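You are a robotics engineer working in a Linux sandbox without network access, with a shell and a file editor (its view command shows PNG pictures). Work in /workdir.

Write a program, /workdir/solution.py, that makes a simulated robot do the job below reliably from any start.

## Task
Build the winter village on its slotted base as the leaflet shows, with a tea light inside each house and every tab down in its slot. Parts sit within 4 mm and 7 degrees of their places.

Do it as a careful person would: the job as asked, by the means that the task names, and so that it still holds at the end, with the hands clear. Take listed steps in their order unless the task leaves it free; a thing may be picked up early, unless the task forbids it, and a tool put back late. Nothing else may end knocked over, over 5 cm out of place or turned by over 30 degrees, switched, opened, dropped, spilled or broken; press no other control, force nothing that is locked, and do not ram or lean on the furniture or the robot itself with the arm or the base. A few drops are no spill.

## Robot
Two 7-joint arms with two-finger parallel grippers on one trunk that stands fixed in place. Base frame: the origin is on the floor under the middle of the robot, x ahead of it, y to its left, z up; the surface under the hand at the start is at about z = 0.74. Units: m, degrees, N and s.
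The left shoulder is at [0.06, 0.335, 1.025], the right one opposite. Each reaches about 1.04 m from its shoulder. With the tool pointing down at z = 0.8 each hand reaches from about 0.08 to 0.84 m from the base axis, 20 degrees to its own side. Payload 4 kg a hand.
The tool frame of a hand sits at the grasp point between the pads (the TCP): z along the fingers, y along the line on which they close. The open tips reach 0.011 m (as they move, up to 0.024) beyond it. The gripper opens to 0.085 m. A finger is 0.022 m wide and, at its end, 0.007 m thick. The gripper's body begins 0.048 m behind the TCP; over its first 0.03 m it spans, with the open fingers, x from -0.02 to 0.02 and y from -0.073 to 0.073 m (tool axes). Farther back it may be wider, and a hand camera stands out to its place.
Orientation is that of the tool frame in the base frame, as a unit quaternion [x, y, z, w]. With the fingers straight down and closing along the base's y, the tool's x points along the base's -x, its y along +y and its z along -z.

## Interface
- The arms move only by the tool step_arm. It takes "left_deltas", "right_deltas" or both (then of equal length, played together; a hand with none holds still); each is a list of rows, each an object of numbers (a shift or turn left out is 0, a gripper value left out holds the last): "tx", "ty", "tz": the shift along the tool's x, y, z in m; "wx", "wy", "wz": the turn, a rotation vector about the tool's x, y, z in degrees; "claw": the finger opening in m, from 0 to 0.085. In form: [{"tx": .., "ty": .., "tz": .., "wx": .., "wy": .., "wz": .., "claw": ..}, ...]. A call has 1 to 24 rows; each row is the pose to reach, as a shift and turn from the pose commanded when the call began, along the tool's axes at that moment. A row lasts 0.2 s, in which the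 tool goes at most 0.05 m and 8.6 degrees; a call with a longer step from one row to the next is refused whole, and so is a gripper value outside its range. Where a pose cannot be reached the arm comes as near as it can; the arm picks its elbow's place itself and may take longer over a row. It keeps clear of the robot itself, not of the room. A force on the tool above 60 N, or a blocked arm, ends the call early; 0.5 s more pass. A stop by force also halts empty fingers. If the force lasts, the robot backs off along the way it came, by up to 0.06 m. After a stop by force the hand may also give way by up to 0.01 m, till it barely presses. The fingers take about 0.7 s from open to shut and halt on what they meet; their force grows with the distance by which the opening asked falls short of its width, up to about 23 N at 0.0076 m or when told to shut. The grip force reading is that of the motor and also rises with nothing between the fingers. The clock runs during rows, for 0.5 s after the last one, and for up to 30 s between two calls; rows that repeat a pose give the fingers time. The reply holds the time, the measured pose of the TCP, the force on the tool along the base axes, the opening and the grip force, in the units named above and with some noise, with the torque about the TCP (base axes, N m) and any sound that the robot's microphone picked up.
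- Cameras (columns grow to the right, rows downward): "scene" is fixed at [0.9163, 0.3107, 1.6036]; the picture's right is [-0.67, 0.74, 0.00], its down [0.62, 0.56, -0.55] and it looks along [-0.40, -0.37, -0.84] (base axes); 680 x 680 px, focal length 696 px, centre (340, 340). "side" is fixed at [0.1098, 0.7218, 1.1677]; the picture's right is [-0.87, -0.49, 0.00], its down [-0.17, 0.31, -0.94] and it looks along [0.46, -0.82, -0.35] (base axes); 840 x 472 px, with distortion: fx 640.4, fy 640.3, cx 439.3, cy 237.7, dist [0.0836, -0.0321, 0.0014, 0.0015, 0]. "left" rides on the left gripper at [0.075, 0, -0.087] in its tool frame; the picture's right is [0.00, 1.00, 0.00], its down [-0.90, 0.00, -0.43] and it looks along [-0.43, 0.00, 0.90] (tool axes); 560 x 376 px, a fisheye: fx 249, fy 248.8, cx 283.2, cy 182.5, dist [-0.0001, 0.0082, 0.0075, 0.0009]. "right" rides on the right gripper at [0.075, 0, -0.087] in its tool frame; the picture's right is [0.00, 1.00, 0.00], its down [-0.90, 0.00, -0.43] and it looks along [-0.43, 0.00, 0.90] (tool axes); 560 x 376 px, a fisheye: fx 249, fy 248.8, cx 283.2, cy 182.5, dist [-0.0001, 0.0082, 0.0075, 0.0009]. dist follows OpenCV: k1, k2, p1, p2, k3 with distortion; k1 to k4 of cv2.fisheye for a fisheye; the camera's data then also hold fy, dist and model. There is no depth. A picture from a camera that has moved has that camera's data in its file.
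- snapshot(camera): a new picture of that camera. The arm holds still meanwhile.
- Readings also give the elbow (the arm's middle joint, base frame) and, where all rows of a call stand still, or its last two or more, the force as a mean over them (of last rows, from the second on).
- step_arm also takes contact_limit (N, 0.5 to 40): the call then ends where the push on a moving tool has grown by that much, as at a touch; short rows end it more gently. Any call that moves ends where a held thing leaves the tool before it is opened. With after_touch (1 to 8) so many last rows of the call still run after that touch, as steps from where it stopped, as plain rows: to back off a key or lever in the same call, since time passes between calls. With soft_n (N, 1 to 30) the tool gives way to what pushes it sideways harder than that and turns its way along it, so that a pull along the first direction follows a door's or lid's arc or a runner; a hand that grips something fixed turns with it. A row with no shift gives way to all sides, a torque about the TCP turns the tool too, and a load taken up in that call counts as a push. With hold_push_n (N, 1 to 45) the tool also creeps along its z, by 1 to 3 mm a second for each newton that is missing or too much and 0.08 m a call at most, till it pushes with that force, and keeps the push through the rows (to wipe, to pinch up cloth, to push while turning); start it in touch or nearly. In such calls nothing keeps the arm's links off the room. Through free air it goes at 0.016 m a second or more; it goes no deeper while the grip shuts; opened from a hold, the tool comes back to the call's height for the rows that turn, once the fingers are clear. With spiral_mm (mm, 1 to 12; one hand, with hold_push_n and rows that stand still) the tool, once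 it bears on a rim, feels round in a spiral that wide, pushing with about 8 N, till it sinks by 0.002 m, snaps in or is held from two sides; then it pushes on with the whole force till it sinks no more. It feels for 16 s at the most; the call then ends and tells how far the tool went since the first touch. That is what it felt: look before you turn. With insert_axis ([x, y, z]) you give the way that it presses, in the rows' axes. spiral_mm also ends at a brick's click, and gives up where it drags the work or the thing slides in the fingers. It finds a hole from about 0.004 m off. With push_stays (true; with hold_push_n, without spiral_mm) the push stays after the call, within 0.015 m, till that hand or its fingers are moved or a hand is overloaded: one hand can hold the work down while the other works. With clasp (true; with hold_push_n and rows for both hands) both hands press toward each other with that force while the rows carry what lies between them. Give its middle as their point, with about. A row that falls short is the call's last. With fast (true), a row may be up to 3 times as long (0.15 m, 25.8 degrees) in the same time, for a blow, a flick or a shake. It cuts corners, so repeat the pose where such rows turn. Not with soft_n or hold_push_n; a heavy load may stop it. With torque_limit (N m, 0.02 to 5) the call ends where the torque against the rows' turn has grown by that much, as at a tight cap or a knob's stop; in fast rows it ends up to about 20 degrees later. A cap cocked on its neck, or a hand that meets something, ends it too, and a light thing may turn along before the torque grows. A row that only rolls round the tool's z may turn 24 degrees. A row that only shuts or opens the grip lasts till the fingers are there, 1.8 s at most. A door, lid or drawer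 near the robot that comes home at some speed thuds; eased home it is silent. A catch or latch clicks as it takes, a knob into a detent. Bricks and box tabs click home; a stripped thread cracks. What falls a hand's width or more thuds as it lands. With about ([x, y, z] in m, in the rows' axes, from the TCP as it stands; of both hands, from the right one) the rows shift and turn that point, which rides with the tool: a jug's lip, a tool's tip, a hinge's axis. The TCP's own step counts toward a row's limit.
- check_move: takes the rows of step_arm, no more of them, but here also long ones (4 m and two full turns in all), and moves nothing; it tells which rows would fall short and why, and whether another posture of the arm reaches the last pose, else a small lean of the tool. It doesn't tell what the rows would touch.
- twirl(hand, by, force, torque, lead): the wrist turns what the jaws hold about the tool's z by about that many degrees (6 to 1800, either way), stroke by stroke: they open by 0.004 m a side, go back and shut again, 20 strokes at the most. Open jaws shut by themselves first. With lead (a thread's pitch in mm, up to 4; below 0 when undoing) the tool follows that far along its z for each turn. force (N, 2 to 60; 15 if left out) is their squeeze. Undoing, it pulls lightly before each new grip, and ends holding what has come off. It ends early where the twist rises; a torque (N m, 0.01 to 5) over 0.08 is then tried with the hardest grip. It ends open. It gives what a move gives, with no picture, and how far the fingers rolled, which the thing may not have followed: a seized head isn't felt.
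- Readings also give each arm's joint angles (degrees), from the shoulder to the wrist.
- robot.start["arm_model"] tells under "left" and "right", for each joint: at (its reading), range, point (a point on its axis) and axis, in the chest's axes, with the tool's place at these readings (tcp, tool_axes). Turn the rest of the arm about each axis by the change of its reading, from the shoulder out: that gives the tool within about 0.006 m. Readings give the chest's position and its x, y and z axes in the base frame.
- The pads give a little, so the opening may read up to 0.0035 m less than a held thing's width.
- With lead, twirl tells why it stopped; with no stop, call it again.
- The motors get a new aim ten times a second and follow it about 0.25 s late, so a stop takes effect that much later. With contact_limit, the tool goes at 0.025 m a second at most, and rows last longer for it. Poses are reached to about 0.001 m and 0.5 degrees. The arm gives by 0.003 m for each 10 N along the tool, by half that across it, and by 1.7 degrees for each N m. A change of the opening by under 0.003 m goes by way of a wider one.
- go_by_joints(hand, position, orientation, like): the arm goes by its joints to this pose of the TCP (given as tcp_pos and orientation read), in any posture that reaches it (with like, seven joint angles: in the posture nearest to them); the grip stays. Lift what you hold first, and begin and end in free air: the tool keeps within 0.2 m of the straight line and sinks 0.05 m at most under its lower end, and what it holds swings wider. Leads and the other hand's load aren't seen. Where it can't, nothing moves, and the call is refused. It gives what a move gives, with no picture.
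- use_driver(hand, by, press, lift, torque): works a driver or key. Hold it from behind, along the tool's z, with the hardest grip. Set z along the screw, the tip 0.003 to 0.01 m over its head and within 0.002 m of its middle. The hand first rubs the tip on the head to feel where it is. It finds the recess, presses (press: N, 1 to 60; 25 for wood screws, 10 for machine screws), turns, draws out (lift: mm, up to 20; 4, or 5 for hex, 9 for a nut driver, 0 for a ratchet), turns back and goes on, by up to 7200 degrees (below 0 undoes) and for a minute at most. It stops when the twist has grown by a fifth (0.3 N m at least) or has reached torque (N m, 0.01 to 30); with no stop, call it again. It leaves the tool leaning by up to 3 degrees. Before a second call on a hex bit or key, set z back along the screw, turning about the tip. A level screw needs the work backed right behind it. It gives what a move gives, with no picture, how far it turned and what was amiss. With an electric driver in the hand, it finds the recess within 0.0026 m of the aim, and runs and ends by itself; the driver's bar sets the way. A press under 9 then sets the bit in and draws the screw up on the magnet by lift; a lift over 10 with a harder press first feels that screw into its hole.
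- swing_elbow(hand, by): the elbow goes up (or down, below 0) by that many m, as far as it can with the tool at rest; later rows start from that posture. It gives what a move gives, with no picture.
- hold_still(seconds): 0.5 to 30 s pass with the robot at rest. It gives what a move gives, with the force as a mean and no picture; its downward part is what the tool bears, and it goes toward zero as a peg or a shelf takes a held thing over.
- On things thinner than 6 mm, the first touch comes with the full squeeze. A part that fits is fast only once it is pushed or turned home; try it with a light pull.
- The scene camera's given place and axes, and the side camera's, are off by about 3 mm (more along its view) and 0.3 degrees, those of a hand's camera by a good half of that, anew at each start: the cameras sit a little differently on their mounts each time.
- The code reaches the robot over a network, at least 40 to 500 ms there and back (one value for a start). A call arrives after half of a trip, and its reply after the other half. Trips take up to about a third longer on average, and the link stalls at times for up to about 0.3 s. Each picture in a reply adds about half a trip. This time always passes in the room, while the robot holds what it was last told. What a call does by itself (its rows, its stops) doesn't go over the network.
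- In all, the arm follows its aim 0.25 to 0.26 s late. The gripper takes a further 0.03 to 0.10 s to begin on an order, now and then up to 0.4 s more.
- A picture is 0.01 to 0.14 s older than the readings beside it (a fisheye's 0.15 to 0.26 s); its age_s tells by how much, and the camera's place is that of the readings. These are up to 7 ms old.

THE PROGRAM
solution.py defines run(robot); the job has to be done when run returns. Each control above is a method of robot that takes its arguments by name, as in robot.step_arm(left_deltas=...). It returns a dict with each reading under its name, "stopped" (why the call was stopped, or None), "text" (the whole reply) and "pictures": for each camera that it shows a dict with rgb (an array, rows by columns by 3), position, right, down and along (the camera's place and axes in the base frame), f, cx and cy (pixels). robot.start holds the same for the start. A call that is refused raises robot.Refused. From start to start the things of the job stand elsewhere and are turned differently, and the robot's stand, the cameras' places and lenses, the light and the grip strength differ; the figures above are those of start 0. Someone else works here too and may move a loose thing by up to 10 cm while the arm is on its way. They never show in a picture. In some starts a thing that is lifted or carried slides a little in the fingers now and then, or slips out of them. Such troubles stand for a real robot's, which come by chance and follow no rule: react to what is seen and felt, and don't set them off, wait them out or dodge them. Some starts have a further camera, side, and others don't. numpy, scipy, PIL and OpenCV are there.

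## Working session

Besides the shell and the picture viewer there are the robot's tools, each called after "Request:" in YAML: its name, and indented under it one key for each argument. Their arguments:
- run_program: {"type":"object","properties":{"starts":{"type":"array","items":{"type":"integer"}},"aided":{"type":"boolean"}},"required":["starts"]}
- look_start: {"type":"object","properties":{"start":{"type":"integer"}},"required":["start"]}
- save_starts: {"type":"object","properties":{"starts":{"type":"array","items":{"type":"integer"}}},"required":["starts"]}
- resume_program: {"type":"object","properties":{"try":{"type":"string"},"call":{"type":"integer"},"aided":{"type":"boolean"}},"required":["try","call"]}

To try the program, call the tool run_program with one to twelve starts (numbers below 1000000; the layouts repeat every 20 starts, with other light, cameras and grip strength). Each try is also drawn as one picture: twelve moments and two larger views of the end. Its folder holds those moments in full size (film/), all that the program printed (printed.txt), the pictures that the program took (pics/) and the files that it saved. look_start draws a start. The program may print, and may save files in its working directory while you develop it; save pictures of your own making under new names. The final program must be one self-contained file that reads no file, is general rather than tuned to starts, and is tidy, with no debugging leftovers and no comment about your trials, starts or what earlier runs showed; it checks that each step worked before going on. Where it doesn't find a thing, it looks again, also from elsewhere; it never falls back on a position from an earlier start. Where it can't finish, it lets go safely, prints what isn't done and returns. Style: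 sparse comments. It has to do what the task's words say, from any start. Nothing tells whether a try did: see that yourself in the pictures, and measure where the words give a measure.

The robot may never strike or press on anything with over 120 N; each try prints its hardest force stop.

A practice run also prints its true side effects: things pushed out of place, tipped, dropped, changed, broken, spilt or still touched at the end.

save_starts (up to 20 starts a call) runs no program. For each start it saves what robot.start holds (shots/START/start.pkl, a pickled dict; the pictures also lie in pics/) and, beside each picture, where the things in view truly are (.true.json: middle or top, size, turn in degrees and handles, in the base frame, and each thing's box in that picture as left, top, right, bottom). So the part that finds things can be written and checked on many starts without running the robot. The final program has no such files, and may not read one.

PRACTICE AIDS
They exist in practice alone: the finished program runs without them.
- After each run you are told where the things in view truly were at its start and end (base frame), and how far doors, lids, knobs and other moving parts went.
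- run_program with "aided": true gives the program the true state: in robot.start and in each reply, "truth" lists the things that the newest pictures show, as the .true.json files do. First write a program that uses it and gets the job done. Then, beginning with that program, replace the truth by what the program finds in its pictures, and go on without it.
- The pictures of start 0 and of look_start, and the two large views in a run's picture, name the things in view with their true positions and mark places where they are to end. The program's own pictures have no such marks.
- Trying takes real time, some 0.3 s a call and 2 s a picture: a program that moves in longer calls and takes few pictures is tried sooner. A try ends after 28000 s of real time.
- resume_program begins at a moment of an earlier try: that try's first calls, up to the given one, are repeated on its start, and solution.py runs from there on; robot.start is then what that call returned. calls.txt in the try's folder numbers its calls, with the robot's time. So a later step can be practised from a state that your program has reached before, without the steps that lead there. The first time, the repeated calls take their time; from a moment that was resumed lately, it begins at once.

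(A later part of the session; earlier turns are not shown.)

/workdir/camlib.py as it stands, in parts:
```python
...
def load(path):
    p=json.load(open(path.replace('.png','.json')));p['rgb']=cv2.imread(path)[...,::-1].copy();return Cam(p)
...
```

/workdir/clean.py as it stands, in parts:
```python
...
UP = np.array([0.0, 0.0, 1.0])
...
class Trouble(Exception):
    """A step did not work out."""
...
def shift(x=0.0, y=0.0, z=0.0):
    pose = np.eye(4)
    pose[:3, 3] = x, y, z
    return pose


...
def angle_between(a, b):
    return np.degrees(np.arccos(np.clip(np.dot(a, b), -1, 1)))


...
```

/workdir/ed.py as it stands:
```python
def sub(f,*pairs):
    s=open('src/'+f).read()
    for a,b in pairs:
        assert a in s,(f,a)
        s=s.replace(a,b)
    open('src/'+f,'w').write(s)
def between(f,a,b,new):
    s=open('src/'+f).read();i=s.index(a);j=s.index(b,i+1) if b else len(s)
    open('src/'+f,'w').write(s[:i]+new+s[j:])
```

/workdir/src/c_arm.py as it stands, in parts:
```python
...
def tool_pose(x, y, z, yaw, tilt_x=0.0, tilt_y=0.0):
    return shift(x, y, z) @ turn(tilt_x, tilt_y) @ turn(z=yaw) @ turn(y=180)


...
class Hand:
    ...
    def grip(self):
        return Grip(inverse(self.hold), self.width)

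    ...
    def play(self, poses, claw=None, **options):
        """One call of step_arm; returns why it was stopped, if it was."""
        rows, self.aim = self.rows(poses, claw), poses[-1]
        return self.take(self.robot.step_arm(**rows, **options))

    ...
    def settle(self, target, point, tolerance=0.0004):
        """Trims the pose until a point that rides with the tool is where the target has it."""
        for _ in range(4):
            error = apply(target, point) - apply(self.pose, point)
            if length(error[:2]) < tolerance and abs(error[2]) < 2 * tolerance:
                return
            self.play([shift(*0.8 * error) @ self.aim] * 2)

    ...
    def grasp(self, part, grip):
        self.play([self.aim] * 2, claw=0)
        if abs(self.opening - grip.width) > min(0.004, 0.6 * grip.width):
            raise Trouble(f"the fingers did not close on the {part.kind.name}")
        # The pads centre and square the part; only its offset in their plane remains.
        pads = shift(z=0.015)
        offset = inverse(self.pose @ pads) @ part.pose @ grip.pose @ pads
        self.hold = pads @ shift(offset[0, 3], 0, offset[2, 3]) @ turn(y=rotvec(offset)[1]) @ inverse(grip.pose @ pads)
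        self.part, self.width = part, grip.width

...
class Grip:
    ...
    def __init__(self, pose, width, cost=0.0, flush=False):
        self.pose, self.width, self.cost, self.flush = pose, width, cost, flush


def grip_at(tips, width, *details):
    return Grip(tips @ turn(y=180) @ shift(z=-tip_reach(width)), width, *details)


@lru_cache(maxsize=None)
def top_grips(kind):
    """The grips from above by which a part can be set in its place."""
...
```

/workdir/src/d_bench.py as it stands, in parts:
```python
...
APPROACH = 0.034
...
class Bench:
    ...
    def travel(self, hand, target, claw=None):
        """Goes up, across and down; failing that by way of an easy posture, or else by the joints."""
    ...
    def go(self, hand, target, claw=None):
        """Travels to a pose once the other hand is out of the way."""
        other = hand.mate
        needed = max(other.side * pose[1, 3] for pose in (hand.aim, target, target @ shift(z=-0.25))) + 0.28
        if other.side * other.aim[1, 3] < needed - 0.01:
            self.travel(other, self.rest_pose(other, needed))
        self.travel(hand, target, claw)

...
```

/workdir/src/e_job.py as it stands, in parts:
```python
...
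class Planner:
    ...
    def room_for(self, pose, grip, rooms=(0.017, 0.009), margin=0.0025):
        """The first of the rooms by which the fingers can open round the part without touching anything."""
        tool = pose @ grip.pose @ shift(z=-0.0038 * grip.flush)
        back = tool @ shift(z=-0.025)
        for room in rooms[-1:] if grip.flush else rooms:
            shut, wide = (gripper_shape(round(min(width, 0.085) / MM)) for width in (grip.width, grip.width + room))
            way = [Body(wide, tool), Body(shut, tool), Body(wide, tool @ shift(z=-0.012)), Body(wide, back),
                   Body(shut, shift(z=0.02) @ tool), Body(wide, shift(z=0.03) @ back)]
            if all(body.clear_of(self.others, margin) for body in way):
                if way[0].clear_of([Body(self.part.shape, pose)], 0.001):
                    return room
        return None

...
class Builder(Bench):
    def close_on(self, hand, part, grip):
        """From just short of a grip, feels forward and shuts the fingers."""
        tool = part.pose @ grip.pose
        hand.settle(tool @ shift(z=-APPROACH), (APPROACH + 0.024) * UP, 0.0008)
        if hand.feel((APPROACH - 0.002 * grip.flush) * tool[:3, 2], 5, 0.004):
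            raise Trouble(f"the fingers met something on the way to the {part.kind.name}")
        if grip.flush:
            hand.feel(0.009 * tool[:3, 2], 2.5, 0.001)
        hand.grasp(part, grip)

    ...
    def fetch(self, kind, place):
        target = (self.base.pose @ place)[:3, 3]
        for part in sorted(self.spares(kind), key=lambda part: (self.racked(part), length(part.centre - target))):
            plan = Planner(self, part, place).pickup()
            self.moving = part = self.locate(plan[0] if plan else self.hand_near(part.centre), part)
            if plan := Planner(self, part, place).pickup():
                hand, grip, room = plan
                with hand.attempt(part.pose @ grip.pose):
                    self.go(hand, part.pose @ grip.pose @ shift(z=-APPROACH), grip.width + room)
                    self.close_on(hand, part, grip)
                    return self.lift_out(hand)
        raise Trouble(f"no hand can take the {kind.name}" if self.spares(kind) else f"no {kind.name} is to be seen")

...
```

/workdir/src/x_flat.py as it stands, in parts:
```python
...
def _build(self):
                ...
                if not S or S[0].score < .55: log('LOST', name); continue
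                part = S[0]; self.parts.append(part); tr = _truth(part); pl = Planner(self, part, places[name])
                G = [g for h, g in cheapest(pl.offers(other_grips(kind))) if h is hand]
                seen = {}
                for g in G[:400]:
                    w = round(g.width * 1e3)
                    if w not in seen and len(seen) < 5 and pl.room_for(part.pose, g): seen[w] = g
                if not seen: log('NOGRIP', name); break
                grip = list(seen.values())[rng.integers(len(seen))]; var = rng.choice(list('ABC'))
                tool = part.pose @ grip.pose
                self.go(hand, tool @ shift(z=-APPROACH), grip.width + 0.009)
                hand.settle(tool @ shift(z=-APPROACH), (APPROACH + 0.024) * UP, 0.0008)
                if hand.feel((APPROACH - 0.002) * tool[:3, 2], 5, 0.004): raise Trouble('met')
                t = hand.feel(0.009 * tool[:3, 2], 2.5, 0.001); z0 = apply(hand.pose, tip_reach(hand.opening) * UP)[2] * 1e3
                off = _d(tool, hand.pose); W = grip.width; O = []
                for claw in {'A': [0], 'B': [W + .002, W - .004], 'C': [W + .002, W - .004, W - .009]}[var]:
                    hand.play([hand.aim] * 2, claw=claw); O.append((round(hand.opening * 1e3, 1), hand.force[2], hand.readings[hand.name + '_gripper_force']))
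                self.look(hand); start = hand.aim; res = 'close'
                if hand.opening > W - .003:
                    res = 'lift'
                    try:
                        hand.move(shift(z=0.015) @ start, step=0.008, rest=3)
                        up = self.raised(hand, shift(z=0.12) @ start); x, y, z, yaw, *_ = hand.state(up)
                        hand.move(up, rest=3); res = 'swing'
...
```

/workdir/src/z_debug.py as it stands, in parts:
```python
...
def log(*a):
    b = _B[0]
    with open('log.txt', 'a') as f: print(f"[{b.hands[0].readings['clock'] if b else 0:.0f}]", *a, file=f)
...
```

```bash
cd /workdir; cat > t_f.py <<'E'
import pickle,re,glob,numpy as np
R=[]
for d in sorted(glob.glob('runs/017_*')):
    rec={r['n']:r for r in pickle.load(open(d+'/rec.pkl','rb')) if r['why']=='_build'}
    for l in open(d+'/log.txt'):
        m=re.search(r'TEST (\S+) (\S) (\S+) w (\S+) c (\S+) n (\d+) tilt (\d+) tip (\S+)',l)
        if not m: continue
        n=max(k for k in rec if k<=int(m[6])); P=rec[n]['pose']
        part=[p for p in rec[n]['parts'] if p[0]==m[1].replace('_',' ')][0]
        R.append((abs(P[2,1])*float(m[4])+abs(P[2,0])*11, np.degrees(P[2,1]),np.degrees(P[2,0]),np.degrees(np.arccos(abs(part[1][2,1]))),m[1],m[2],m[3],m[4],m[8],d[-2:]))
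for r in sorted(R):
    if abs(r[3])<9: print('%.2f y%.1f x%.1f part %.1f'%r[:4],*r[4:])
C=pickle.load(open('runs/017_start9/calls.pkl','rb'))
for c in C:
    if c[6] and '60' in c[6]: print(c)
E
python t_f.py; grep -h stopped runs/017_start9/log.txt | cut -c1-200|head
```

```text
0.02 y-0.0 x0.1 part 0.5 short_fir_crown B ok 67.7 747.9 t7
0.03 y-0.0 x-0.1 part 0.4 short_fir_crown C ok 29.0 747.9 t7
0.03 y0.0 x0.2 part 0.2 fence A ok 40.0 747.7 t4
0.04 y-0.0 x0.2 part 0.5 fence C ok 52.0 748.2 t4
0.04 y0.0 x0.2 part 0.2 short_fir_foot A ok 45.0 747.9 t4
0.04 y0.0 x0.1 part 0.0 fence B ok 40.0 747.9 t2
0.05 y-0.0 x0.2 part 0.1 fence C ok 52.0 747.7 t4
0.05 y-0.0 x0.1 part 0.4 short_fir_crown C ok 64.0 748.1 t7
0.06 y0.0 x0.1 part 0.1 short_fir_crown C ok 45.0 748.0 t7
0.07 y-0.0 x-0.4 part 0.7 short_fir_foot A ok 60.9 747.9 t4
0.08 y0.1 x-0.1 part 0.5 fence B ok 55.3 747.7 t2
0.11 y-0.0 x0.3 part 0.6 fence C ok 55.3 748.0 t4
0.11 y-0.0 x-0.5 part 0.6 fence B ok 55.3 747.9 t2
0.13 y-0.0 x0.5 part 0.4 tall_fir_crown A ok 57.1 747.9 t9
0.13 y-0.1 x-0.2 part 0.5 tall_fir_crown C ok 35.6 747.8 t9
0.13 y0.1 x-0.2 part 0.5 tall_fir_foot C ok 54.0 748.0 t0
0.14 y-0.2 x0.1 part 0.3 short_fir_foot A ok 36.9 747.8 t8
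0.14 y0.1 x-0.2 part 0.6 short_fir_crown B ok 45.0 748.0 t7
0.15 y0.2 x0.1 part 0.3 short_fir_foot C ok 36.9 747.8 t8
0.17 y0.0 x0.7 part 0.8 fence C ok 52.0 747.9 t4
0.17 y0.1 x-0.6 part 0.7 short_fir_foot B ok 29.0 748.0 t4
0.17 y0.0 x-0.8 part 1.1 fence C ok 52.0 748.0 t4
0.17 y-0.2 x0.1 part 0.3 fence A ok 38.0 747.8 t4
0.18 y-0.1 x0.7 part 0.7 fence A ok 40.0 747.9 t2
0.19 y-0.2 x0.2 part 0.7 fence B close 55.3 751.9 t0
0.20 y-0.0 x-0.9 part 1.1 fence B ok 52.0 748.2 t2
0.21 y-0.3 x0.0 part 0.4 tall_fir_crown A close 35.6 748.0 t9
0.21 y0.2 x-0.3 part 0.8 short_fir_crown C ok 37.1 748.0 t7
0.21 y0.3 x-0.0 part 0.5 short_fir_foot B ok 36.9 748.1 t8
0.22 y-0.3 x0.2 part 0.4 short_fir_foot A ok 36.9 748.0 t4
0.23 y-0.3 x-0.0 part 0.8 fence B ok 38.0 748.4 t4
0.24 y-0.2 x-0.5 part 0.2 short_fir_foot C ok 36.9 748.1 t4
0.25 y-0.1 x-0.8 part 0.7 short_fir_crown C ok 45.0 748.0 t7
0.25 y-0.4 x-0.2 part 0.9 short_fir_crown A ok 29.0 748.1 t7
0.28 y0.2 x0.7 part 0.9 short_fir_foot B ok 45.0 747.9 t4
0.29 y-0.1 x0.7 part 0.8 short_fir_crown C ok 64.0 748.2 t7
0.29 y0.6 x0.1 part 0.9 tall_fir_foot C ok 28.0 748.1 t0
0.30 y0.1 x1.1 part 1.2 fence C ok 52.0 748.1 t4
0.34 y1.0 x-0.0 part 1.0 tall_fir_crown B close 19.6 750.4 t8
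0.37 y-0.0 x1.9 part 2.2 fence C close 40.0 748.3 t0
0.39 y0.3 x0.6 part 1.0 tall_fir_crown C ok 57.1 748.4 t8
0.39 y0.6 x0.1 part 0.8 short_fir_foot A ok 37.8 748.0 t4
0.39 y-0.6 x-0.1 part 0.5 short_fir_foot C ok 37.8 748.1 t8
0.40 y-0.3 x-0.2 part 0.7 short_fir_crown A swing 67.7 748.1 t7
0.40 y0.2 x-1.2 part 1.1 fence B ok 56.4 748.3 t4
0.41 y-0.3 x-0.7 part 0.8 short_fir_foot A swing 60.9 748.5 t8
0.42 y-0.6 x0.0 part 1.0 fence C ok 38.0 748.2 t2
0.42 y0.6 x0.1 part 0.6 tall_fir_foot A ok 35.6 748.2 t0
0.47 y-0.2 x-1.3 part 1.3 bear C swing 58.6 748.7 t7
0.48 y0.0 x-2.3 part 2.0 tall_fir_crown B ok 46.4 748.6 t8
0.48 y-0.6 x0.1 part 0.9 tall_fir_crown C ok 46.4 748.5 t9
0.48 y0.4 x0.4 part 0.9 fence B ok 55.3 748.1 t2
0.49 y-0.8 x0.1 part 1.1 tall_fir_foot A close 35.6 748.2 t0
0.50 y-0.6 x0.1 part 0.9 short_fir_crown B ok 45.0 748.2 t7
0.51 y-1.0 x0.2 part 1.2 short_fir_foot A ok 28.0 748.0 t4
0.53 y0.1 x2.1 part 2.5 fence C ok 56.4 748.4 t0
0.55 y-0.8 x-0.4 part 1.1 tall_fir_crown C close 34.9 748.4 t9
0.57 y-0.4 x-0.8 part 1.1 tall_fir_foot B lift 57.2 748.3 t0
0.57 y-0.8 x-0.2 part 1.2 tall_fir_crown C ok 35.6 748.5 t9
0.58 y0.4 x1.1 part 1.3 tall_fir_crown A close 57.1 748.7 t9
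0.64 y-0.4 x1.3 part 1.5 fence A close 55.3 748.7 t0
0.64 y-0.5 x0.8 part 1.4 fence C ok 55.3 748.4 t4
0.64 y-0.5 x2.4 part 2.8 bear B ok 20.0 750.7 t9
0.72 y0.6 x-0.3 part 0.8 short_fir_foot A lift 62.5 747.9 t4
0.79 y-0.9 x0.1 part 1.2 tall_fir_foot A close 47.0 748.3 t0
0.80 y1.1 x-0.3 part 1.2 fence B lift 38.6 748.4 t2
0.80 y0.7 x-3.0 part 3.2 tall_fir_crown B ok 19.6 750.9 t8
0.84 y-0.2 x3.8 part 3.7 bear C ok 37.0 748.5 t9
0.87 y-0.5 x2.1 part 2.0 fence A close 56.4 748.7 t0
0.94 y-1.4 x-0.1 part 1.4 fence C close 38.0 748.5 t2
1.05 y1.6 x0.1 part 1.8 tall_fir_crown B lift 35.6 748.4 t9
1.06 y-0.5 x3.9 part 3.8 bear A ok 37.0 750.5 t9
1.08 y-1.5 x0.5 part 2.0 fence C ok 38.0 748.8 t0
1.08 y-1.0 x-0.6 part 1.2 tall_fir_foot C close 57.2 748.6 t0
1.11 y1.7 x-0.4 part 1.3 tall_fir_crown C close 35.6 748.5 t8
1.15 y-0.6 x4.1 part 4.1 bear A ok 36.0 750.6 t9
1.23 y-1.2 x-0.1 part 1.3 tall_fir_crown A close 57.1 748.6 t9
1.32 y0.6 x5.0 part 4.5 bear A ok 37.0 749.8 t9
1.37 y-1.2 x-1.0 part 1.5 fence B lift 55.3 748.8 t2
1.42 y-1.5 x0.1 part 1.5 tall_fir_foot B lift 54.0 748.6 t0
1.55 y-1.5 x0.2 part 1.2 tall_fir_foot C close 57.2 748.3 t0
1.72 y1.6 x0.5 part 1.4 tall_fir_crown C close 57.1 748.5 t8
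1.78 y-1.4 x2.0 part 2.0 fence C close 56.4 748.6 t0
1.84 y1.7 x-0.9 part 1.4 tall_fir_crown C close 57.1 748.6 t8
2.22 y1.6 x3.0 part 3.3 bear C ok 58.6 750.0 t9
2.25 y-2.1 x-0.8 part 1.8 tall_fir_crown B lift 57.1 748.9 t9
2.29 y3.4 x3.6 part 5.0 bear B close 27.0 749.8 t9
2.41 y2.2 x-0.9 part 2.1 tall_fir_crown C close 57.1 749.3 t8
2.56 y-3.0 x3.4 part 5.1 bear B ok 36.0 749.8 t9
2.94 y-1.2 x-9.3 part 8.7 bear C ok 54.9 750.8 t9
3.01 y-2.9 x0.5 part 3.1 bear A ok 58.6 749.8 t9
3.16 y3.1 x1.6 part 4.0 tall_fir_crown A ok 52.6 750.1 t2
3.37 y-4.3 x3.0 part 5.5 bear C ok 37.0 750.7 t9
3.43 y0.1 x-17.1 part 0.9 short_fir_foot A ok 60.9 751.0 t4
3.87 y0.5 x-17.9 part 0.9 short_fir_foot C lift 45.0 751.6 t4
(117, 'left', 248.8, [0.3249, -0.025, 0.7754], 0.0187, [53.7, 39.7, -0.1, 107.4, 2.1, 32.2, 39.2], 'stopped in row 1 (left hand): the force on the tool passed its limit at 60 N (the readings are from after the stop); the commanded pose is now the measured one', ['_run_code', '<module>', 'run', 'run', '_build', 'play'], [-5.5, -0.3, 5.2])
[248]   stopped 117 stopped in row 1 (left hand): the force on the tool passed its limit at 60 N (the readings are from after the stop); the commanded pose is now the measured one
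[350]   stopped 175 stopped in row 4 (left hand): the held thing left the tool; the commanded pose is now the measured one
[422]   stopped 214 stopped in row 4 (left hand): the held thing left the tool; the commanded pose is now the measured one
```

```bash
cd /workdir; cat > e1.py <<'E'
from ed import *
sub('c_arm.py',('''        self.play([self.aim] * 2, claw=0)
        if abs(self.opening - grip.width) > min(0.004, 0.6 * grip.width):
            raise Trouble(f"the fingers did not close on the {part.kind.name}")
''','''        # The tips advance as they shut, so on the ground they first go only as far as the part needs.
        for claw in [max(grip.width - 0.009, 0)] * grip.flush + [0]:
            self.play([self.aim] * 2, claw=claw)
            if abs(self.opening - grip.width) > min(0.004, 0.6 * grip.width):
                raise Trouble(f"the fingers did not close on the {part.kind.name}")
'''))
sub('e_job.py',('''        tool = part.pose @ grip.pose
        hand.settle(tool @ shift(z=-APPROACH), (APPROACH + 0.024) * UP, 0.0008)
''','''        tool = grip.tool(part.pose)
        hand.settle(tool @ shift(z=-APPROACH), (APPROACH + 0.024) * UP, 0.0008)
'''),('''                    self.go(hand, part.pose @ grip.pose @ shift(z=-APPROACH), grip.width + room)
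''','''                    self.go(hand, grip.tool(part.pose) @ shift(z=-APPROACH), grip.width + room)
'''),('''            tool = part.pose @ grip.pose
            self.travel(taker''','''            tool = grip.tool(part.pose)
            self.travel(taker'''),('''        tool = pose @ grip.pose @ shift(z=-0.0038 * grip.flush)''','''        tool = grip.tool(pose) @ shift(z=-0.0038 * grip.flush)'''))
sub('c_arm.py',('''        self.pose, self.width, self.cost, self.flush = pose, width, cost, flush
''','''        self.pose, self.width, self.cost, self.flush = pose, width, cost, flush

    def tool(self, part_pose):
        """The tool's pose; nearly upright flush fingers are levelled so that both reach the ground."""
        tips = part_pose @ self.pose @ shift(z=0.02)
        if self.flush and angle_between(tips[:3, 2], -UP) < 5:
            tips = tool_pose(*tips[:3, 3], np.degrees(np.arctan2(-tips[1, 0], -tips[0, 0])))
        return tips @ shift(z=-0.02)
'''))
E
python e1.py; sed -i "s/var = rng.choice(list('ABC'))/var = 'C'/; s/tool = part.pose @ grip.pose/tool = grip.tool(part.pose)/; s/'C': \[W + .002, W - .004, W - .009\]/'C': [W - .009]/" src/x_flat.py; cat dev.sh build.sh; cat src/x_drop.py src/x_run.py; sh dev.sh; python -c "import solution"
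```

```text
cat src/[a-e]_*.py src/z_debug.py ${1:-src/x_run.py} > solution.py; cat src/[a-e]_*.py > clean.py; python3 -c "import solution"
cat src/[a-e]_*.py > solution.py
_DROP = 0.75; _SEED = 1
_DROP = 0; _SEED = 0
```

Request:
run_program:
  starts: [70,71,72,73,74,75,76,77,78,79]

```text
start 70: the program ran to its end; ended at 1465 s after 799 calls; force stops 0; side effects: none; picture: runs/018_start70/film.png
truly, at the start (base frame, m): blue gable wall middle [0.511, 0.21, 0.783], turned -90.0 degrees; blue side wall middle [0.451, -0.33, 0.772], turned -90.0 degrees; blue gable wall middle [0.391, -0.23, 0.783], turned -90.0 degrees; blue side wall middle [0.511, 0.31, 0.772], turned -90.0 degrees; blue chimney roof middle [0.243, -0.207, 0.771], turned -136.0 degrees; battery tea light middle [0.306, -0.309, 0.764], turned 46.0 degrees; teal gable wall middle [0.452, -0.23, 0.794], turned -90.0 degrees; teal side wall middle [0.391, 0.21, 0.781], turned -90.0 degrees; teal gable wall middle [0.512, -0.33, 0.794], turned -90.0 degrees; teal side wall middle [0.391, 0.31, 0.781], turned -90.0 degrees; teal chimney roof middle [0.26, 0.227, 0.774], turned 32.0 degrees; battery tea light middle [0.279, 0.311, 0.764], turned 88.0 degrees; tall fir foot middle [0.512, -0.23, 0.788], turned -90.0 degrees; tall fir crown middle [0.45, 0.21, 0.792], turned -90.0 degrees; short fir foot middle [0.451, 0.31, 0.778], turned -90.0 degrees; short fir crown middle [0.39, -0.33, 0.78], turned -90.0 degrees
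truly, at the end (base frame, m): blue gable wall middle [0.481, 0.042, 0.79], turned -90.0 degrees; blue side wall middle [0.457, 0.069, 0.779], turned 180.0 degrees; blue gable wall middle [0.434, 0.042, 0.79], turned -90.0 degrees; blue side wall middle [0.457, 0.016, 0.779], turned 0.0 degrees; blue chimney roof middle [0.458, 0.042, 0.822], turned -90.0 degrees; battery tea light middle [0.457, -0.054, 0.778], turned 60.0 degrees; teal gable wall middle [0.481, -0.054, 0.801], turned -90.0 degrees; teal side wall middle [0.458, -0.08, 0.788], turned 0.0 degrees; teal gable wall middle [0.434, -0.054, 0.801], turned -90.0 degrees; teal side wall middle [0.458, -0.027, 0.788], turned 0.0 degrees; teal chimney roof middle [0.459, -0.054, 0.841], turned -90.0 degrees; tall fir foot middle [0.455, -0.129, 0.795], turned -90.0 degrees; tall fir crown middle [0.455, -0.129, 0.81], turned 0.0 degrees; short fir foot middle [0.447, 0.112, 0.785], turned -90.0 degrees; short fir crown middle [0.447, 0.112, 0.798], turned 180.0 degrees; polar bear figure middle [0.389, 0.031, 0.784], turned -90.0 degrees
The village is built.

start 71: the program ran to its end; ended at 1365 s after 807 calls; force stops 0; side effects: none; picture: runs/018_start71/film.png
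truly, at the start (base frame, m): blue gable wall middle [0.511, 0.26, 0.783], turned -90.0 degrees; blue side wall middle [0.451, -0.28, 0.772], turned -90.0 degrees; blue gable wall middle [0.392, -0.18, 0.783], turned -90.0 degrees; blue side wall middle [0.511, 0.36, 0.772], turned -90.0 degrees; blue chimney roof middle [0.267, -0.169, 0.771], turned -140.0 degrees; battery tea light middle [0.233, 0.249, 0.764], turned 103.0 degrees; teal gable wall middle [0.452, -0.18, 0.794], turned -90.0 degrees; teal side wall middle [0.391, 0.26, 0.781], turned -90.0 degrees; teal gable wall middle [0.512, -0.28, 0.794], turned -90.0 degrees; teal side wall middle [0.391, 0.36, 0.781], turned -90.0 degrees; teal chimney roof middle [0.325, 0.409, 0.77], turned 76.0 degrees; battery tea light middle [0.212, 0.022, 0.761], turned 121.0 degrees; tall fir foot middle [0.512, -0.18, 0.788], turned -90.0 degrees; tall fir crown middle [0.45, 0.26, 0.792], turned -90.0 degrees; short fir foot middle [0.451, 0.36, 0.778], turned -90.0 degrees; short fir crown middle [0.39, -0.28, 0.78], turned -90.0 degrees
truly, at the end (base frame, m): blue gable wall middle [0.481, 0.092, 0.79], turned -90.0 degrees; blue side wall middle [0.458, 0.119, 0.779], turned -180.0 degrees; blue gable wall middle [0.434, 0.092, 0.79], turned -90.0 degrees; blue side wall middle [0.458, 0.066, 0.779], turned 0.0 degrees; blue chimney roof middle [0.459, 0.092, 0.822], turned -90.0 degrees; battery tea light middle [0.457, -0.004, 0.778], turned 80.0 degrees; teal gable wall middle [0.481, -0.004, 0.801], turned -90.0 degrees; teal side wall middle [0.458, -0.03, 0.788], turned 0.0 degrees; teal gable wall middle [0.434, -0.004, 0.801], turned -90.0 degrees; teal side wall middle [0.458, 0.023, 0.788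], turned 0.0 degrees; teal chimney roof middle [0.458, -0.004, 0.841], turned 90.0 degrees; battery tea light middle [0.458, 0.092, 0.778], turned 34.0 degrees; tall fir foot middle [0.455, -0.08, 0.795], turned -90.0 degrees; tall fir crown middle [0.455, -0.08, 0.81], turned 0.0 degrees; short fir foot middle [0.448, 0.162, 0.785], turned -90.0 degrees; short fir crown middle [0.448, 0.161, 0.798], turned -179.0 degrees
The village is built.

start 72: the program ran to its end; ended at 1624 s after 805 calls; force stops 0; side effects: none; picture: runs/018_start72/film.png
truly, at the start (base frame, m): blue gable wall middle [0.511, 0.26, 0.783], turned -90.0 degrees; blue side wall middle [0.451, -0.28, 0.772], turned -90.0 degrees; blue gable wall middle [0.392, -0.18, 0.783], turned -90.0 degrees; blue side wall middle [0.511, 0.36, 0.772], turned -90.0 degrees; blue chimney roof middle [0.298, -0.278, 0.771], turned 65.0 degrees; battery tea light middle [0.563, -0.091, 0.762], turned -86.0 degrees; teal gable wall middle [0.452, -0.18, 0.794], turned -90.0 degrees; teal side wall middle [0.391, 0.26, 0.781], turned -90.0 degrees; teal gable wall middle [0.512, -0.28, 0.794], turned -90.0 degrees; teal side wall middle [0.391, 0.36, 0.781], turned -90.0 degrees; teal chimney roof middle [0.311, 0.092, 0.774], turned 83.0 degrees; battery tea light middle [0.244, 0.004, 0.764], turned -171.0 degrees; tall fir foot middle [0.512, -0.18, 0.788], turned -90.0 degrees; tall fir crown middle [0.45, 0.26, 0.792], turned -90.0 degrees; short fir foot middle [0.451, 0.36, 0.778], turned -90.0 degrees; short fir crown middle [0.39, -0.28, 0.78], turned -90.0 degrees
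truly, at the end (base frame, m): blue gable wall middle [0.481, 0.092, 0.79], turned -90.0 degrees; blue side wall middle [0.457, 0.118, 0.779], turned -180.0 degrees; blue gable wall middle [0.434, 0.092, 0.79], turned -90.0 degrees; blue side wall middle [0.458, 0.066, 0.779], turned 0.0 degrees; blue chimney roof middle [0.458, 0.092, 0.822], turned 90.0 degrees; battery tea light middle [0.457, 0.092, 0.778], turned -166.0 degrees; teal gable wall middle [0.481, -0.004, 0.801], turned -90.0 degrees; teal side wall middle [0.458, -0.03, 0.788], turned 0.0 degrees; teal gable wall middle [0.434, -0.004, 0.801], turned -90.0 degrees; teal side wall middle [0.458, 0.023, 0.788], turned 0.0 degrees; teal chimney roof middle [0.457, -0.004, 0.841], turned 90.0 degrees; battery tea light middle [0.457, -0.004, 0.778], turned -130.0 degrees; tall fir foot middle [0.456, -0.08, 0.795], turned -90.0 degrees; tall fir crown middle [0.456, -0.079, 0.81], turned 0.0 degrees; short fir foot middle [0.447, 0.162, 0.785], turned -90.0 degrees; short fir crown middle [0.447, 0.162, 0.798], turned 180.0 degrees
The village is built.

start 73: the program ran to its end; ended at 1507 s after 847 calls; force stops 0; side effects: none; picture: runs/018_start73/film.png
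truly, at the start (base frame, m): blue gable wall middle [0.561, 0.31, 0.783], turned -90.0 degrees; blue side wall middle [0.501, -0.23, 0.772], turned -90.0 degrees; blue gable wall middle [0.441, -0.13, 0.783], turned -90.0 degrees; blue side wall middle [0.561, 0.41, 0.772], turned -90.0 degrees; blue chimney roof middle [0.312, -0.089, 0.771], turned -117.0 degrees; battery tea light middle [0.289, 0.108, 0.764], turned -90.0 degrees; teal gable wall middle [0.502, -0.13, 0.794], turned -90.0 degrees; teal side wall middle [0.441, 0.31, 0.781], turned -90.0 degrees; teal gable wall middle [0.562, -0.23, 0.794], turned -90.0 degrees; teal side wall middle [0.441, 0.41, 0.781], turned -90.0 degrees; teal chimney roof middle [0.621, 0.395, 0.77], turned 28.0 degrees; battery tea light middle [0.264, 0.012, 0.761], turned -119.0 degrees; tall fir foot middle [0.562, -0.13, 0.788], turned -90.0 degrees; tall fir crown middle [0.5, 0.31, 0.792], turned -90.0 degrees; short fir foot middle [0.501, 0.41, 0.778], turned -90.0 degrees; short fir crown middle [0.44, -0.23, 0.78], turned -90.0 degrees
truly, at the end (base frame, m): blue gable wall middle [0.531, 0.142, 0.79], turned -90.0 degrees; blue side wall middle [0.508, 0.169, 0.779], turned -180.0 degrees; blue gable wall middle [0.484, 0.142, 0.79], turned -90.0 degrees; blue side wall middle [0.508, 0.116, 0.779], turned 0.0 degrees; blue chimney roof middle [0.508, 0.142, 0.822], turned -90.0 degrees; battery tea light middle [0.508, 0.142, 0.778], turned -62.0 degrees; teal gable wall middle [0.531, 0.047, 0.801], turned -90.0 degrees; teal side wall middle [0.508, 0.02, 0.788], turned 0.0 degrees; teal gable wall middle [0.484, 0.047, 0.801], turned -90.0 degrees; teal side wall middle [0.508, 0.073, 0.788],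 turned 0.0 degrees; teal chimney roof middle [0.508, 0.047, 0.841], turned 90.0 degrees; battery tea light middle [0.508, 0.046, 0.778], turned -8.0 degrees; tall fir foot middle [0.506, -0.029, 0.795], turned 90.0 degrees; tall fir crown middle [0.506, -0.029, 0.81], turned 0.0 degrees; short fir foot middle [0.497, 0.212, 0.785], turned -90.0 degrees; short fir crown middle [0.497, 0.212, 0.798], turned 0.0 degrees
Setback: the tall fir foot slipped out of the fingers.
The village is built.

start 74: the program ran to its end; ended at 1965 s after 1090 calls; force stops 0; side effects: none; picture: runs/018_start74/film.png
truly, at the start (base frame, m): blue gable wall middle [0.561, 0.26, 0.783], turned -90.0 degrees; blue side wall middle [0.501, -0.28, 0.772], turned -90.0 degrees; blue gable wall middle [0.441, -0.18, 0.783], turned -90.0 degrees; blue side wall middle [0.561, 0.36, 0.772], turned -90.0 degrees; blue chimney roof middle [0.292, -0.217, 0.771], turned -97.0 degrees; battery tea light middle [0.395, -0.274, 0.764], turned -137.0 degrees; teal gable wall middle [0.502, -0.18, 0.794], turned -90.0 degrees; teal side wall middle [0.441, 0.26, 0.781], turned -90.0 degrees; teal gable wall middle [0.562, -0.28, 0.794], turned -90.0 degrees; teal side wall middle [0.441, 0.36, 0.781], turned -90.0 degrees; teal chimney roof middle [0.376, 0.359, 0.774], turned 161.0 degrees; battery tea light middle [0.376, 0.122, 0.764], turned 155.0 degrees; tall fir foot middle [0.562, -0.18, 0.788], turned -90.0 degrees; tall fir crown middle [0.5, 0.26, 0.792], turned -90.0 degrees; short fir foot middle [0.501, 0.36, 0.778], turned -90.0 degrees; short fir crown middle [0.44, -0.28, 0.78], turned -90.0 degrees
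truly, at the end (base frame, m): blue gable wall middle [0.53, 0.092, 0.79], turned -90.0 degrees; blue side wall middle [0.506, 0.119, 0.779], turned 180.0 degrees; blue gable wall middle [0.483, 0.092, 0.79], turned -90.0 degrees; blue side wall middle [0.506, 0.066, 0.779], turned 0.0 degrees; blue chimney roof middle [0.507, 0.092, 0.822], turned -90.0 degrees; battery tea light middle [0.507, -0.003, 0.778], turned -112.0 degrees; teal gable wall middle [0.53, -0.003, 0.801], turned -90.0 degrees; teal side wall middle [0.507, -0.03, 0.788], turned 0.0 degrees; teal gable wall middle [0.483, -0.004, 0.801], turned -90.0 degrees; teal side wall middle [0.507, 0.023, 0.788], turned 0.0 degrees; teal chimney roof middle [0.507, -0.004, 0.841], turned 90.0 degrees; battery tea light middle [0.507, 0.093, 0.778], turned 160.0 degrees; tall fir foot middle [0.505, -0.08, 0.795], turned -90.0 degrees; tall fir crown middle [0.505, -0.08, 0.81], turned 1.0 degrees; short fir foot middle [0.497, 0.162, 0.785], turned 90.0 degrees; short fir crown middle [0.497, 0.162, 0.798], turned -180.0 degrees
Setback: the fingers did not close on the tea light.
Setback: the tea light slipped out of the fingers.
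Setback: the teal side wall did not go down into its place.
Setback: the blue gable wall slipped out of the fingers.
Setback: the blue gable wall slipped out of the fingers.
Setback: the blue roof did not go down into its place.
Setback: the short fir foot slipped out of the fingers.
The village is built.

start 75: the program ran to its end; ended at 1420 s after 791 calls; force stops 0; side effects: none; picture: runs/018_start75/film.png
truly, at the start (base frame, m): blue gable wall middle [0.511, 0.16, 0.783], turned -90.0 degrees; blue side wall middle [0.451, -0.38, 0.772], turned -90.0 degrees; blue gable wall middle [0.392, -0.28, 0.783], turned -90.0 degrees; blue side wall middle [0.511, 0.26, 0.772], turned -90.0 degrees; blue chimney roof middle [0.261, -0.088, 0.771], turned 72.0 degrees; battery tea light middle [0.251, 0.168, 0.764], turned 153.0 degrees; teal gable wall middle [0.452, -0.28, 0.794], turned -90.0 degrees; teal side wall middle [0.391, 0.16, 0.781], turned -90.0 degrees; teal gable wall middle [0.512, -0.38, 0.794], turned -90.0 degrees; teal side wall middle [0.391, 0.26, 0.781], turned -90.0 degrees; teal chimney roof middle [0.254, 0.085, 0.774], turned 12.0 degrees; battery tea light middle [0.216, 0.006, 0.761], turned -31.0 degrees; tall fir foot middle [0.512, -0.28, 0.788], turned -90.0 degrees; tall fir crown middle [0.45, 0.16, 0.792], turned -90.0 degrees; short fir foot middle [0.451, 0.26, 0.778], turned -90.0 degrees; short fir crown middle [0.39, -0.38, 0.78], turned -90.0 degrees
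truly, at the end (base frame, m): blue gable wall middle [0.481, -0.008, 0.79], turned -90.0 degrees; blue side wall middle [0.457, 0.018, 0.779], turned -180.0 degrees; blue gable wall middle [0.434, -0.008, 0.79], turned -90.0 degrees; blue side wall middle [0.458, -0.035, 0.779], turned 0.0 degrees; blue chimney roof middle [0.458, -0.008, 0.822], turned 90.0 degrees; battery tea light middle [0.458, -0.104, 0.778], turned 90.0 degrees; teal gable wall middle [0.481, -0.104, 0.801], turned -90.0 degrees; teal side wall middle [0.457, -0.131, 0.788], turned 0.0 degrees; teal gable wall middle [0.434, -0.104, 0.801], turned -90.0 degrees; teal side wall middle [0.457, -0.078, 0.788], turned 0.0 degrees; teal chimney roof middle [0.458, -0.104, 0.841], turned 90.0 degrees; battery tea light middle [0.457, -0.008, 0.778], turned -132.0 degrees; tall fir foot middle [0.455, -0.18, 0.795], turned -90.0 degrees; tall fir crown middle [0.455, -0.179, 0.81], turned 0.0 degrees; short fir foot middle [0.448, 0.062, 0.785], turned -90.0 degrees; short fir crown middle [0.448, 0.061, 0.798], turned -180.0 degrees
The village is built.

start 76: the program ran to its end; ended at 1374 s after 810 calls; force stops 0; side effects: none; picture: runs/018_start76/film.png
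truly, at the start (base frame, m): blue gable wall middle [0.611, 0.26, 0.783], turned -90.0 degrees; blue side wall middle [0.551, -0.28, 0.772], turned -90.0 degrees; blue gable wall middle [0.492, -0.18, 0.783], turned -90.0 degrees; blue side wall middle [0.611, 0.36, 0.772], turned -90.0 degrees; blue chimney roof middle [0.337, -0.052, 0.771], turned 142.0 degrees; battery tea light middle [0.647, 0.061, 0.764], turned -128.0 degrees; teal gable wall middle [0.552, -0.18, 0.794], turned -90.0 degrees; teal side wall middle [0.491, 0.26, 0.781], turned -90.0 degrees; teal gable wall middle [0.612, -0.28, 0.794], turned -90.0 degrees; teal side wall middle [0.491, 0.36, 0.781], turned -90.0 degrees; teal chimney roof middle [0.376, 0.351, 0.774], turned 80.0 degrees; battery tea light middle [0.376, -0.225, 0.764], turned -27.0 degrees; tall fir foot middle [0.612, -0.18, 0.788], turned -90.0 degrees; tall fir crown middle [0.55, 0.26, 0.792], turned -90.0 degrees; short fir foot middle [0.551, 0.36, 0.778], turned -90.0 degrees; short fir crown middle [0.49, -0.28, 0.78], turned -90.0 degrees
truly, at the end (base frame, m): blue gable wall middle [0.581, 0.092, 0.79], turned -90.0 degrees; blue side wall middle [0.557, 0.119, 0.779], turned 180.0 degrees; blue gable wall middle [0.534, 0.092, 0.79], turned -90.0 degrees; blue side wall middle [0.558, 0.066, 0.779], turned 0.0 degrees; blue chimney roof middle [0.559, 0.092, 0.822], turned 90.0 degrees; battery tea light middle [0.558, 0.092, 0.778], turned -132.0 degrees; teal gable wall middle [0.581, -0.004, 0.801], turned -90.0 degrees; teal side wall middle [0.557, -0.03, 0.788], turned 0.0 degrees; teal gable wall middle [0.534, -0.004, 0.801], turned -90.0 degrees; teal side wall middle [0.557, 0.023, 0.788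], turned 0.0 degrees; teal chimney roof middle [0.557, -0.004, 0.841], turned 90.0 degrees; battery tea light middle [0.558, -0.004, 0.778], turned -49.0 degrees; tall fir foot middle [0.556, -0.079, 0.795], turned -90.0 degrees; tall fir crown middle [0.556, -0.08, 0.81], turned 0.0 degrees; short fir foot middle [0.547, 0.162, 0.785], turned -90.0 degrees; short fir crown middle [0.548, 0.162, 0.798], turned 180.0 degrees
The village is built.

start 77: the program ran to its end; ended at 1340 s after 804 calls; force stops 0; side effects: none; picture: runs/018_start77/film.png
truly, at the start (base frame, m): blue gable wall middle [0.661, 0.26, 0.783], turned -90.0 degrees; blue side wall middle [0.601, -0.28, 0.772], turned -90.0 degrees; blue gable wall middle [0.542, -0.18, 0.783], turned -90.0 degrees; blue side wall middle [0.661, 0.36, 0.772], turned -90.0 degrees; blue chimney roof middle [0.411, -0.21, 0.771], turned 121.0 degrees; battery tea light middle [0.716, -0.112, 0.761], turned -110.0 degrees; teal gable wall middle [0.602, -0.18, 0.794], turned -90.0 degrees; teal side wall middle [0.541, 0.26, 0.781], turned -90.0 degrees; teal gable wall middle [0.662, -0.28, 0.794], turned -90.0 degrees; teal side wall middle [0.541, 0.36, 0.781], turned -90.0 degrees; teal chimney roof middle [0.435, 0.18, 0.774], turned -90.0 degrees; battery tea light middle [0.362, 0.206, 0.761], turned -144.0 degrees; tall fir foot middle [0.662, -0.18, 0.788], turned -90.0 degrees; tall fir crown middle [0.6, 0.26, 0.792], turned -90.0 degrees; short fir foot middle [0.601, 0.36, 0.778], turned -90.0 degrees; short fir crown middle [0.54, -0.28, 0.78], turned -90.0 degrees
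truly, at the end (base frame, m): blue gable wall middle [0.631, 0.092, 0.79], turned -90.0 degrees; blue side wall middle [0.607, 0.119, 0.779], turned -180.0 degrees; blue gable wall middle [0.584, 0.092, 0.79], turned -90.0 degrees; blue side wall middle [0.608, 0.066, 0.779], turned 0.0 degrees; blue chimney roof middle [0.607, 0.092, 0.822], turned 90.0 degrees; battery tea light middle [0.607, 0.093, 0.778], turned -88.0 degrees; teal gable wall middle [0.631, -0.004, 0.801], turned -90.0 degrees; teal side wall middle [0.607, -0.03, 0.788], turned 1.0 degrees; teal gable wall middle [0.584, -0.004, 0.801], turned -90.0 degrees; teal side wall middle [0.607, 0.023, 0.788], turned 0.0 degrees; teal chimney roof middle [0.608, -0.004, 0.841], turned -90.0 degrees; battery tea light middle [0.608, -0.004, 0.778], turned 167.0 degrees; tall fir foot middle [0.605, -0.08, 0.795], turned -90.0 degrees; tall fir crown middle [0.606, -0.079, 0.81], turned 1.0 degrees; short fir foot middle [0.597, 0.162, 0.785], turned -90.0 degrees; short fir crown middle [0.598, 0.162, 0.798], turned 180.0 degrees
The village is built.

start 78: the program ran to its end; ended at 1360 s after 795 calls; force stops 0; side effects: none; picture: runs/018_start78/film.png
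truly, at the start (base frame, m): blue gable wall middle [0.611, 0.36, 0.783], turned -90.0 degrees; blue side wall middle [0.551, -0.18, 0.772], turned -90.0 degrees; blue gable wall middle [0.491, -0.08, 0.783], turned -90.0 degrees; blue side wall middle [0.611, 0.46, 0.772], turned -90.0 degrees; blue chimney roof middle [0.482, -0.281, 0.767], turned -104.0 degrees; battery tea light middle [0.334, 0.074, 0.764], turned -99.0 degrees; teal gable wall middle [0.552, -0.08, 0.794], turned -90.0 degrees; teal side wall middle [0.491, 0.36, 0.781], turned -90.0 degrees; teal gable wall middle [0.612, -0.18, 0.794], turned -90.0 degrees; teal side wall middle [0.491, 0.46, 0.781], turned -90.0 degrees; teal chimney roof middle [0.576, 0.548, 0.77], turned 128.0 degrees; battery tea light middle [0.643, 0.162, 0.764], turned -101.0 degrees; tall fir foot middle [0.612, -0.08, 0.788], turned -90.0 degrees; tall fir crown middle [0.55, 0.36, 0.792], turned -90.0 degrees; short fir foot middle [0.551, 0.46, 0.778], turned -90.0 degrees; short fir crown middle [0.49, -0.18, 0.78], turned -90.0 degrees
truly, at the end (base frame, m): blue gable wall middle [0.581, 0.192, 0.791], turned -90.0 degrees; blue side wall middle [0.557, 0.219, 0.779], turned 0.0 degrees; blue gable wall middle [0.533, 0.192, 0.79], turned -90.0 degrees; blue side wall middle [0.557, 0.166, 0.779], turned 0.0 degrees; blue chimney roof middle [0.56, 0.192, 0.822], turned 90.0 degrees; battery tea light middle [0.557, 0.096, 0.778], turned -79.0 degrees; teal gable wall middle [0.58, 0.096, 0.801], turned -90.0 degrees; teal side wall middle [0.557, 0.07, 0.788], turned 0.0 degrees; teal gable wall middle [0.533, 0.097, 0.801], turned -90.0 degrees; teal side wall middle [0.557, 0.123, 0.788], turned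 0.0 degrees; teal chimney roof middle [0.558, 0.096, 0.841], turned 89.0 degrees; battery tea light middle [0.558, 0.193, 0.778], turned -113.0 degrees; tall fir foot middle [0.555, 0.02, 0.795], turned -90.0 degrees; tall fir crown middle [0.556, 0.02, 0.81], turned 0.0 degrees; short fir foot middle [0.547, 0.262, 0.785], turned -90.0 degrees; short fir crown middle [0.547, 0.262, 0.798], turned 0.0 degrees
The village is built.

start 79: the program ran to its end; ended at 1704 s after 844 calls; force stops 0; side effects: none; picture: runs/018_start79/film.png
truly, at the start (base frame, m): blue gable wall middle [0.561, 0.36, 0.783], turned -90.0 degrees; blue side wall middle [0.501, -0.18, 0.772], turned -90.0 degrees; blue gable wall middle [0.441, -0.08, 0.783], turned -90.0 degrees; blue side wall middle [0.561, 0.46, 0.772], turned -90.0 degrees; blue chimney roof middle [0.349, -0.183, 0.771], turned 65.0 degrees; battery tea light middle [0.37, 0.113, 0.764], turned -77.0 degrees; teal gable wall middle [0.502, -0.08, 0.794], turned -90.0 degrees; teal side wall middle [0.441, 0.36, 0.781], turned -90.0 degrees; teal gable wall middle [0.562, -0.18, 0.794], turned -90.0 degrees; teal side wall middle [0.441, 0.46, 0.781], turned -90.0 degrees; teal chimney roof middle [0.265, 0.118, 0.772], turned -91.0 degrees; battery tea light middle [0.339, 0.471, 0.764], turned 179.0 degrees; tall fir foot middle [0.562, -0.08, 0.788], turned -90.0 degrees; tall fir crown middle [0.5, 0.36, 0.792], turned -90.0 degrees; short fir foot middle [0.501, 0.46, 0.778], turned -90.0 degrees; short fir crown middle [0.44, -0.18, 0.78], turned -90.0 degrees
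truly, at the end (base frame, m): blue gable wall middle [0.531, 0.192, 0.79], turned -90.0 degrees; blue side wall middle [0.508, 0.219, 0.779], turned 180.0 degrees; blue gable wall middle [0.484, 0.192, 0.79], turned -90.0 degrees; blue side wall middle [0.508, 0.165, 0.779], turned 0.0 degrees; blue chimney roof middle [0.507, 0.192, 0.822], turned 90.0 degrees; battery tea light middle [0.507, 0.192, 0.778], turned -34.0 degrees; teal gable wall middle [0.531, 0.096, 0.801], turned -90.0 degrees; teal side wall middle [0.507, 0.069, 0.788], turned -1.0 degrees; teal gable wall middle [0.484, 0.096, 0.801], turned -90.0 degrees; teal side wall middle [0.508, 0.123, 0.788], turned 0.0 degrees; teal chimney roof middle [0.508, 0.096, 0.841], turned -90.0 degrees; battery tea light middle [0.508, 0.096, 0.778], turned 158.0 degrees; tall fir foot middle [0.505, 0.02, 0.795], turned -90.0 degrees; tall fir crown middle [0.505, 0.02, 0.81], turned 0.0 degrees; short fir foot middle [0.498, 0.262, 0.785], turned -90.0 degrees; short fir crown middle [0.497, 0.262, 0.798], turned 0.0 degrees
The village is built.
```

```bash
cd /workdir; mkdir -p bak5; cp src/* bak5/; grep -A12 "STEP blue roof" runs/018_start78/log.txt | cut -c1-170; echo; grep -B12 -A3 "TROUBLE in seat" runs/018_start74/log.txt | cut -c1-170 | head -90
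```

```text
[769] STEP blue roof call 450
[776]   update blue roof 0.87 [ 0.9  0.3 -0.3  0.4  0.5 -0.7] 
[776]   close 456 [('0.87', [482, -280, 768], '')] 2s
[790]   closed right call 462 cost 1.0 w 14.0/14.1  [-194.   10.   12.] [ 0.8  0.  -0.6 -0.  -0.   0. ]
[801]   inspect [ 0.1 -0.1  0.6 -0.1 -0.   0. ] 0.79
[825]   feel [-0.1  0.8 16.6] -> [0.4 0.5 3.3]
[829]   wiggle [-0.1  2.8  2.1] [0.1, -2.2, 8.0]
[830]   feel [-0.1  2.8  2.1] -> [0.2 3.4 2. ]
[841]   placed blue roof 0.81 [ 0.3  3.3 -0.5  0.  -0.6 -0.5] 
[841] STEP teal roof call 493
[850]   update teal roof 0.87 [ 0.1  0.  -0.9  0.5 -0.3 -0.6] 
[850]   close 499 [('0.87', [576, 547, 770], '')] 2s
[861]   closed left call 504 cost 0.0 w 14.0/14.2  [219.  -6.  -4.] [ 1.   0.  -0.8 -0.  -0.   0. ]

[531]   closed left call 298 cost 0.0 w 3.0/2.8  [90.  0.  3.] [ 0.2  0.   0.4  0.  -0.   0. ]
[542]   inspect [ 0.4 -0.   0.3 -0.  -0.1 -0. ] 0.76
[560]   feel [ 0.1 -0.3 13. ] -> [ 0.6 -0.2  0.2]
[578]   placed teal side wall 0.84 [ 0.2 -0.2 -0.6  0.  -0.  -0.2] 
[578] STEP teal side wall call 327
[587]   update teal side wall 0.74 [ 0.4  0.8 -0.1  0.7 -0.1 -0.1] 
[598]   closed left call 338 cost 0.0 w 3.0/3.0  [90.  0.  3.] [-1.4  0.   0.9  0.  -0.   0. ]
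[610]   inspect [-0.1 -0.  -0.2 -0.  -0.  -0. ] 0.75
[625]   feel [ 0.4  0.1 12.3] -> [-0.1  0.1  4.6]
[629]   wiggle [-0.7  0.5  4.6] [-1.4, 1.2, 8.2]
[630]   feel [-0.7  0.5  4.6] -> [ 0.  -0.1  4.7]
[634]   wiggle [-0.5  0.2  4.6] [-1.9, 0.3, 8.9]
[636] TROUBLE in seat call 358 : the teal side wall did not go down into its place
[646]   inspect [ 0.1  0.  -4.5  0.  -0.6 -0. ] 0.73
[666]   feel [ 0.7 -0.2 12.6] -> [ 0.2  0.6 -0. ]
[681]   placed teal side wall 0.84 [-0.1  0.1 -0.6  0.1 -0.1 -0.2] 
--
[1159]   inspect [ 0.   0.  -6.4 -0.   0.2 -0. ] 0.77
[1178]   feel [ 0.1  0.2 13. ] -> [ 0.1 -0.  -0.5]
[1193]   placed teal gable wall 0.82 [-0.  -0.2 -0.7 -0.2  0.   0. ] 
[1193] STEP blue roof call 655
[1202]   update blue roof 0.86 [ 0.1  0.1 -0.1 -0.7 -0.2  0. ] 
[1202]   close 661 [('0.86', [292, -217, 773], '')] 3s
[1214]   closed right call 666 cost 0.3 w 14.0/14.0  [-97.  -1.  -0.] [-0.7  0.   1.1 -0.  -0.  -0. ]
[1225]   inspect [ 0.2 -0.   0.3 -0.   0.5  0. ] 0.73
[1246]   feel [ 0.3  0.5 16.1] -> [ 0.4 -0.6  4. ]
[1250]   wiggle [ 0.4 -0.4  3.7] [0.7, -0.4, 8.0]
[1252]   feel [ 0.4 -0.4  3.7] -> [ 0.7 -0.3  3.8]
[1256]   wiggle [ 0.7 -0.1  3.5] [0.7, 0.8, 6.3]
[1258] TROUBLE in seat call 690 : the blue roof did not go down into its place
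[1270]   inspect [-0.3  0.  -2.3  0.   0.4  0. ] 0.71
[1288]   feel [ 0.2  0.2 15.7] -> [ 0.1 -0.6  1.5]
[1298]   placed blue roof 0.76 [-0.7 -0.4 -1.3 -0.9 -0.1  0.2] 
```

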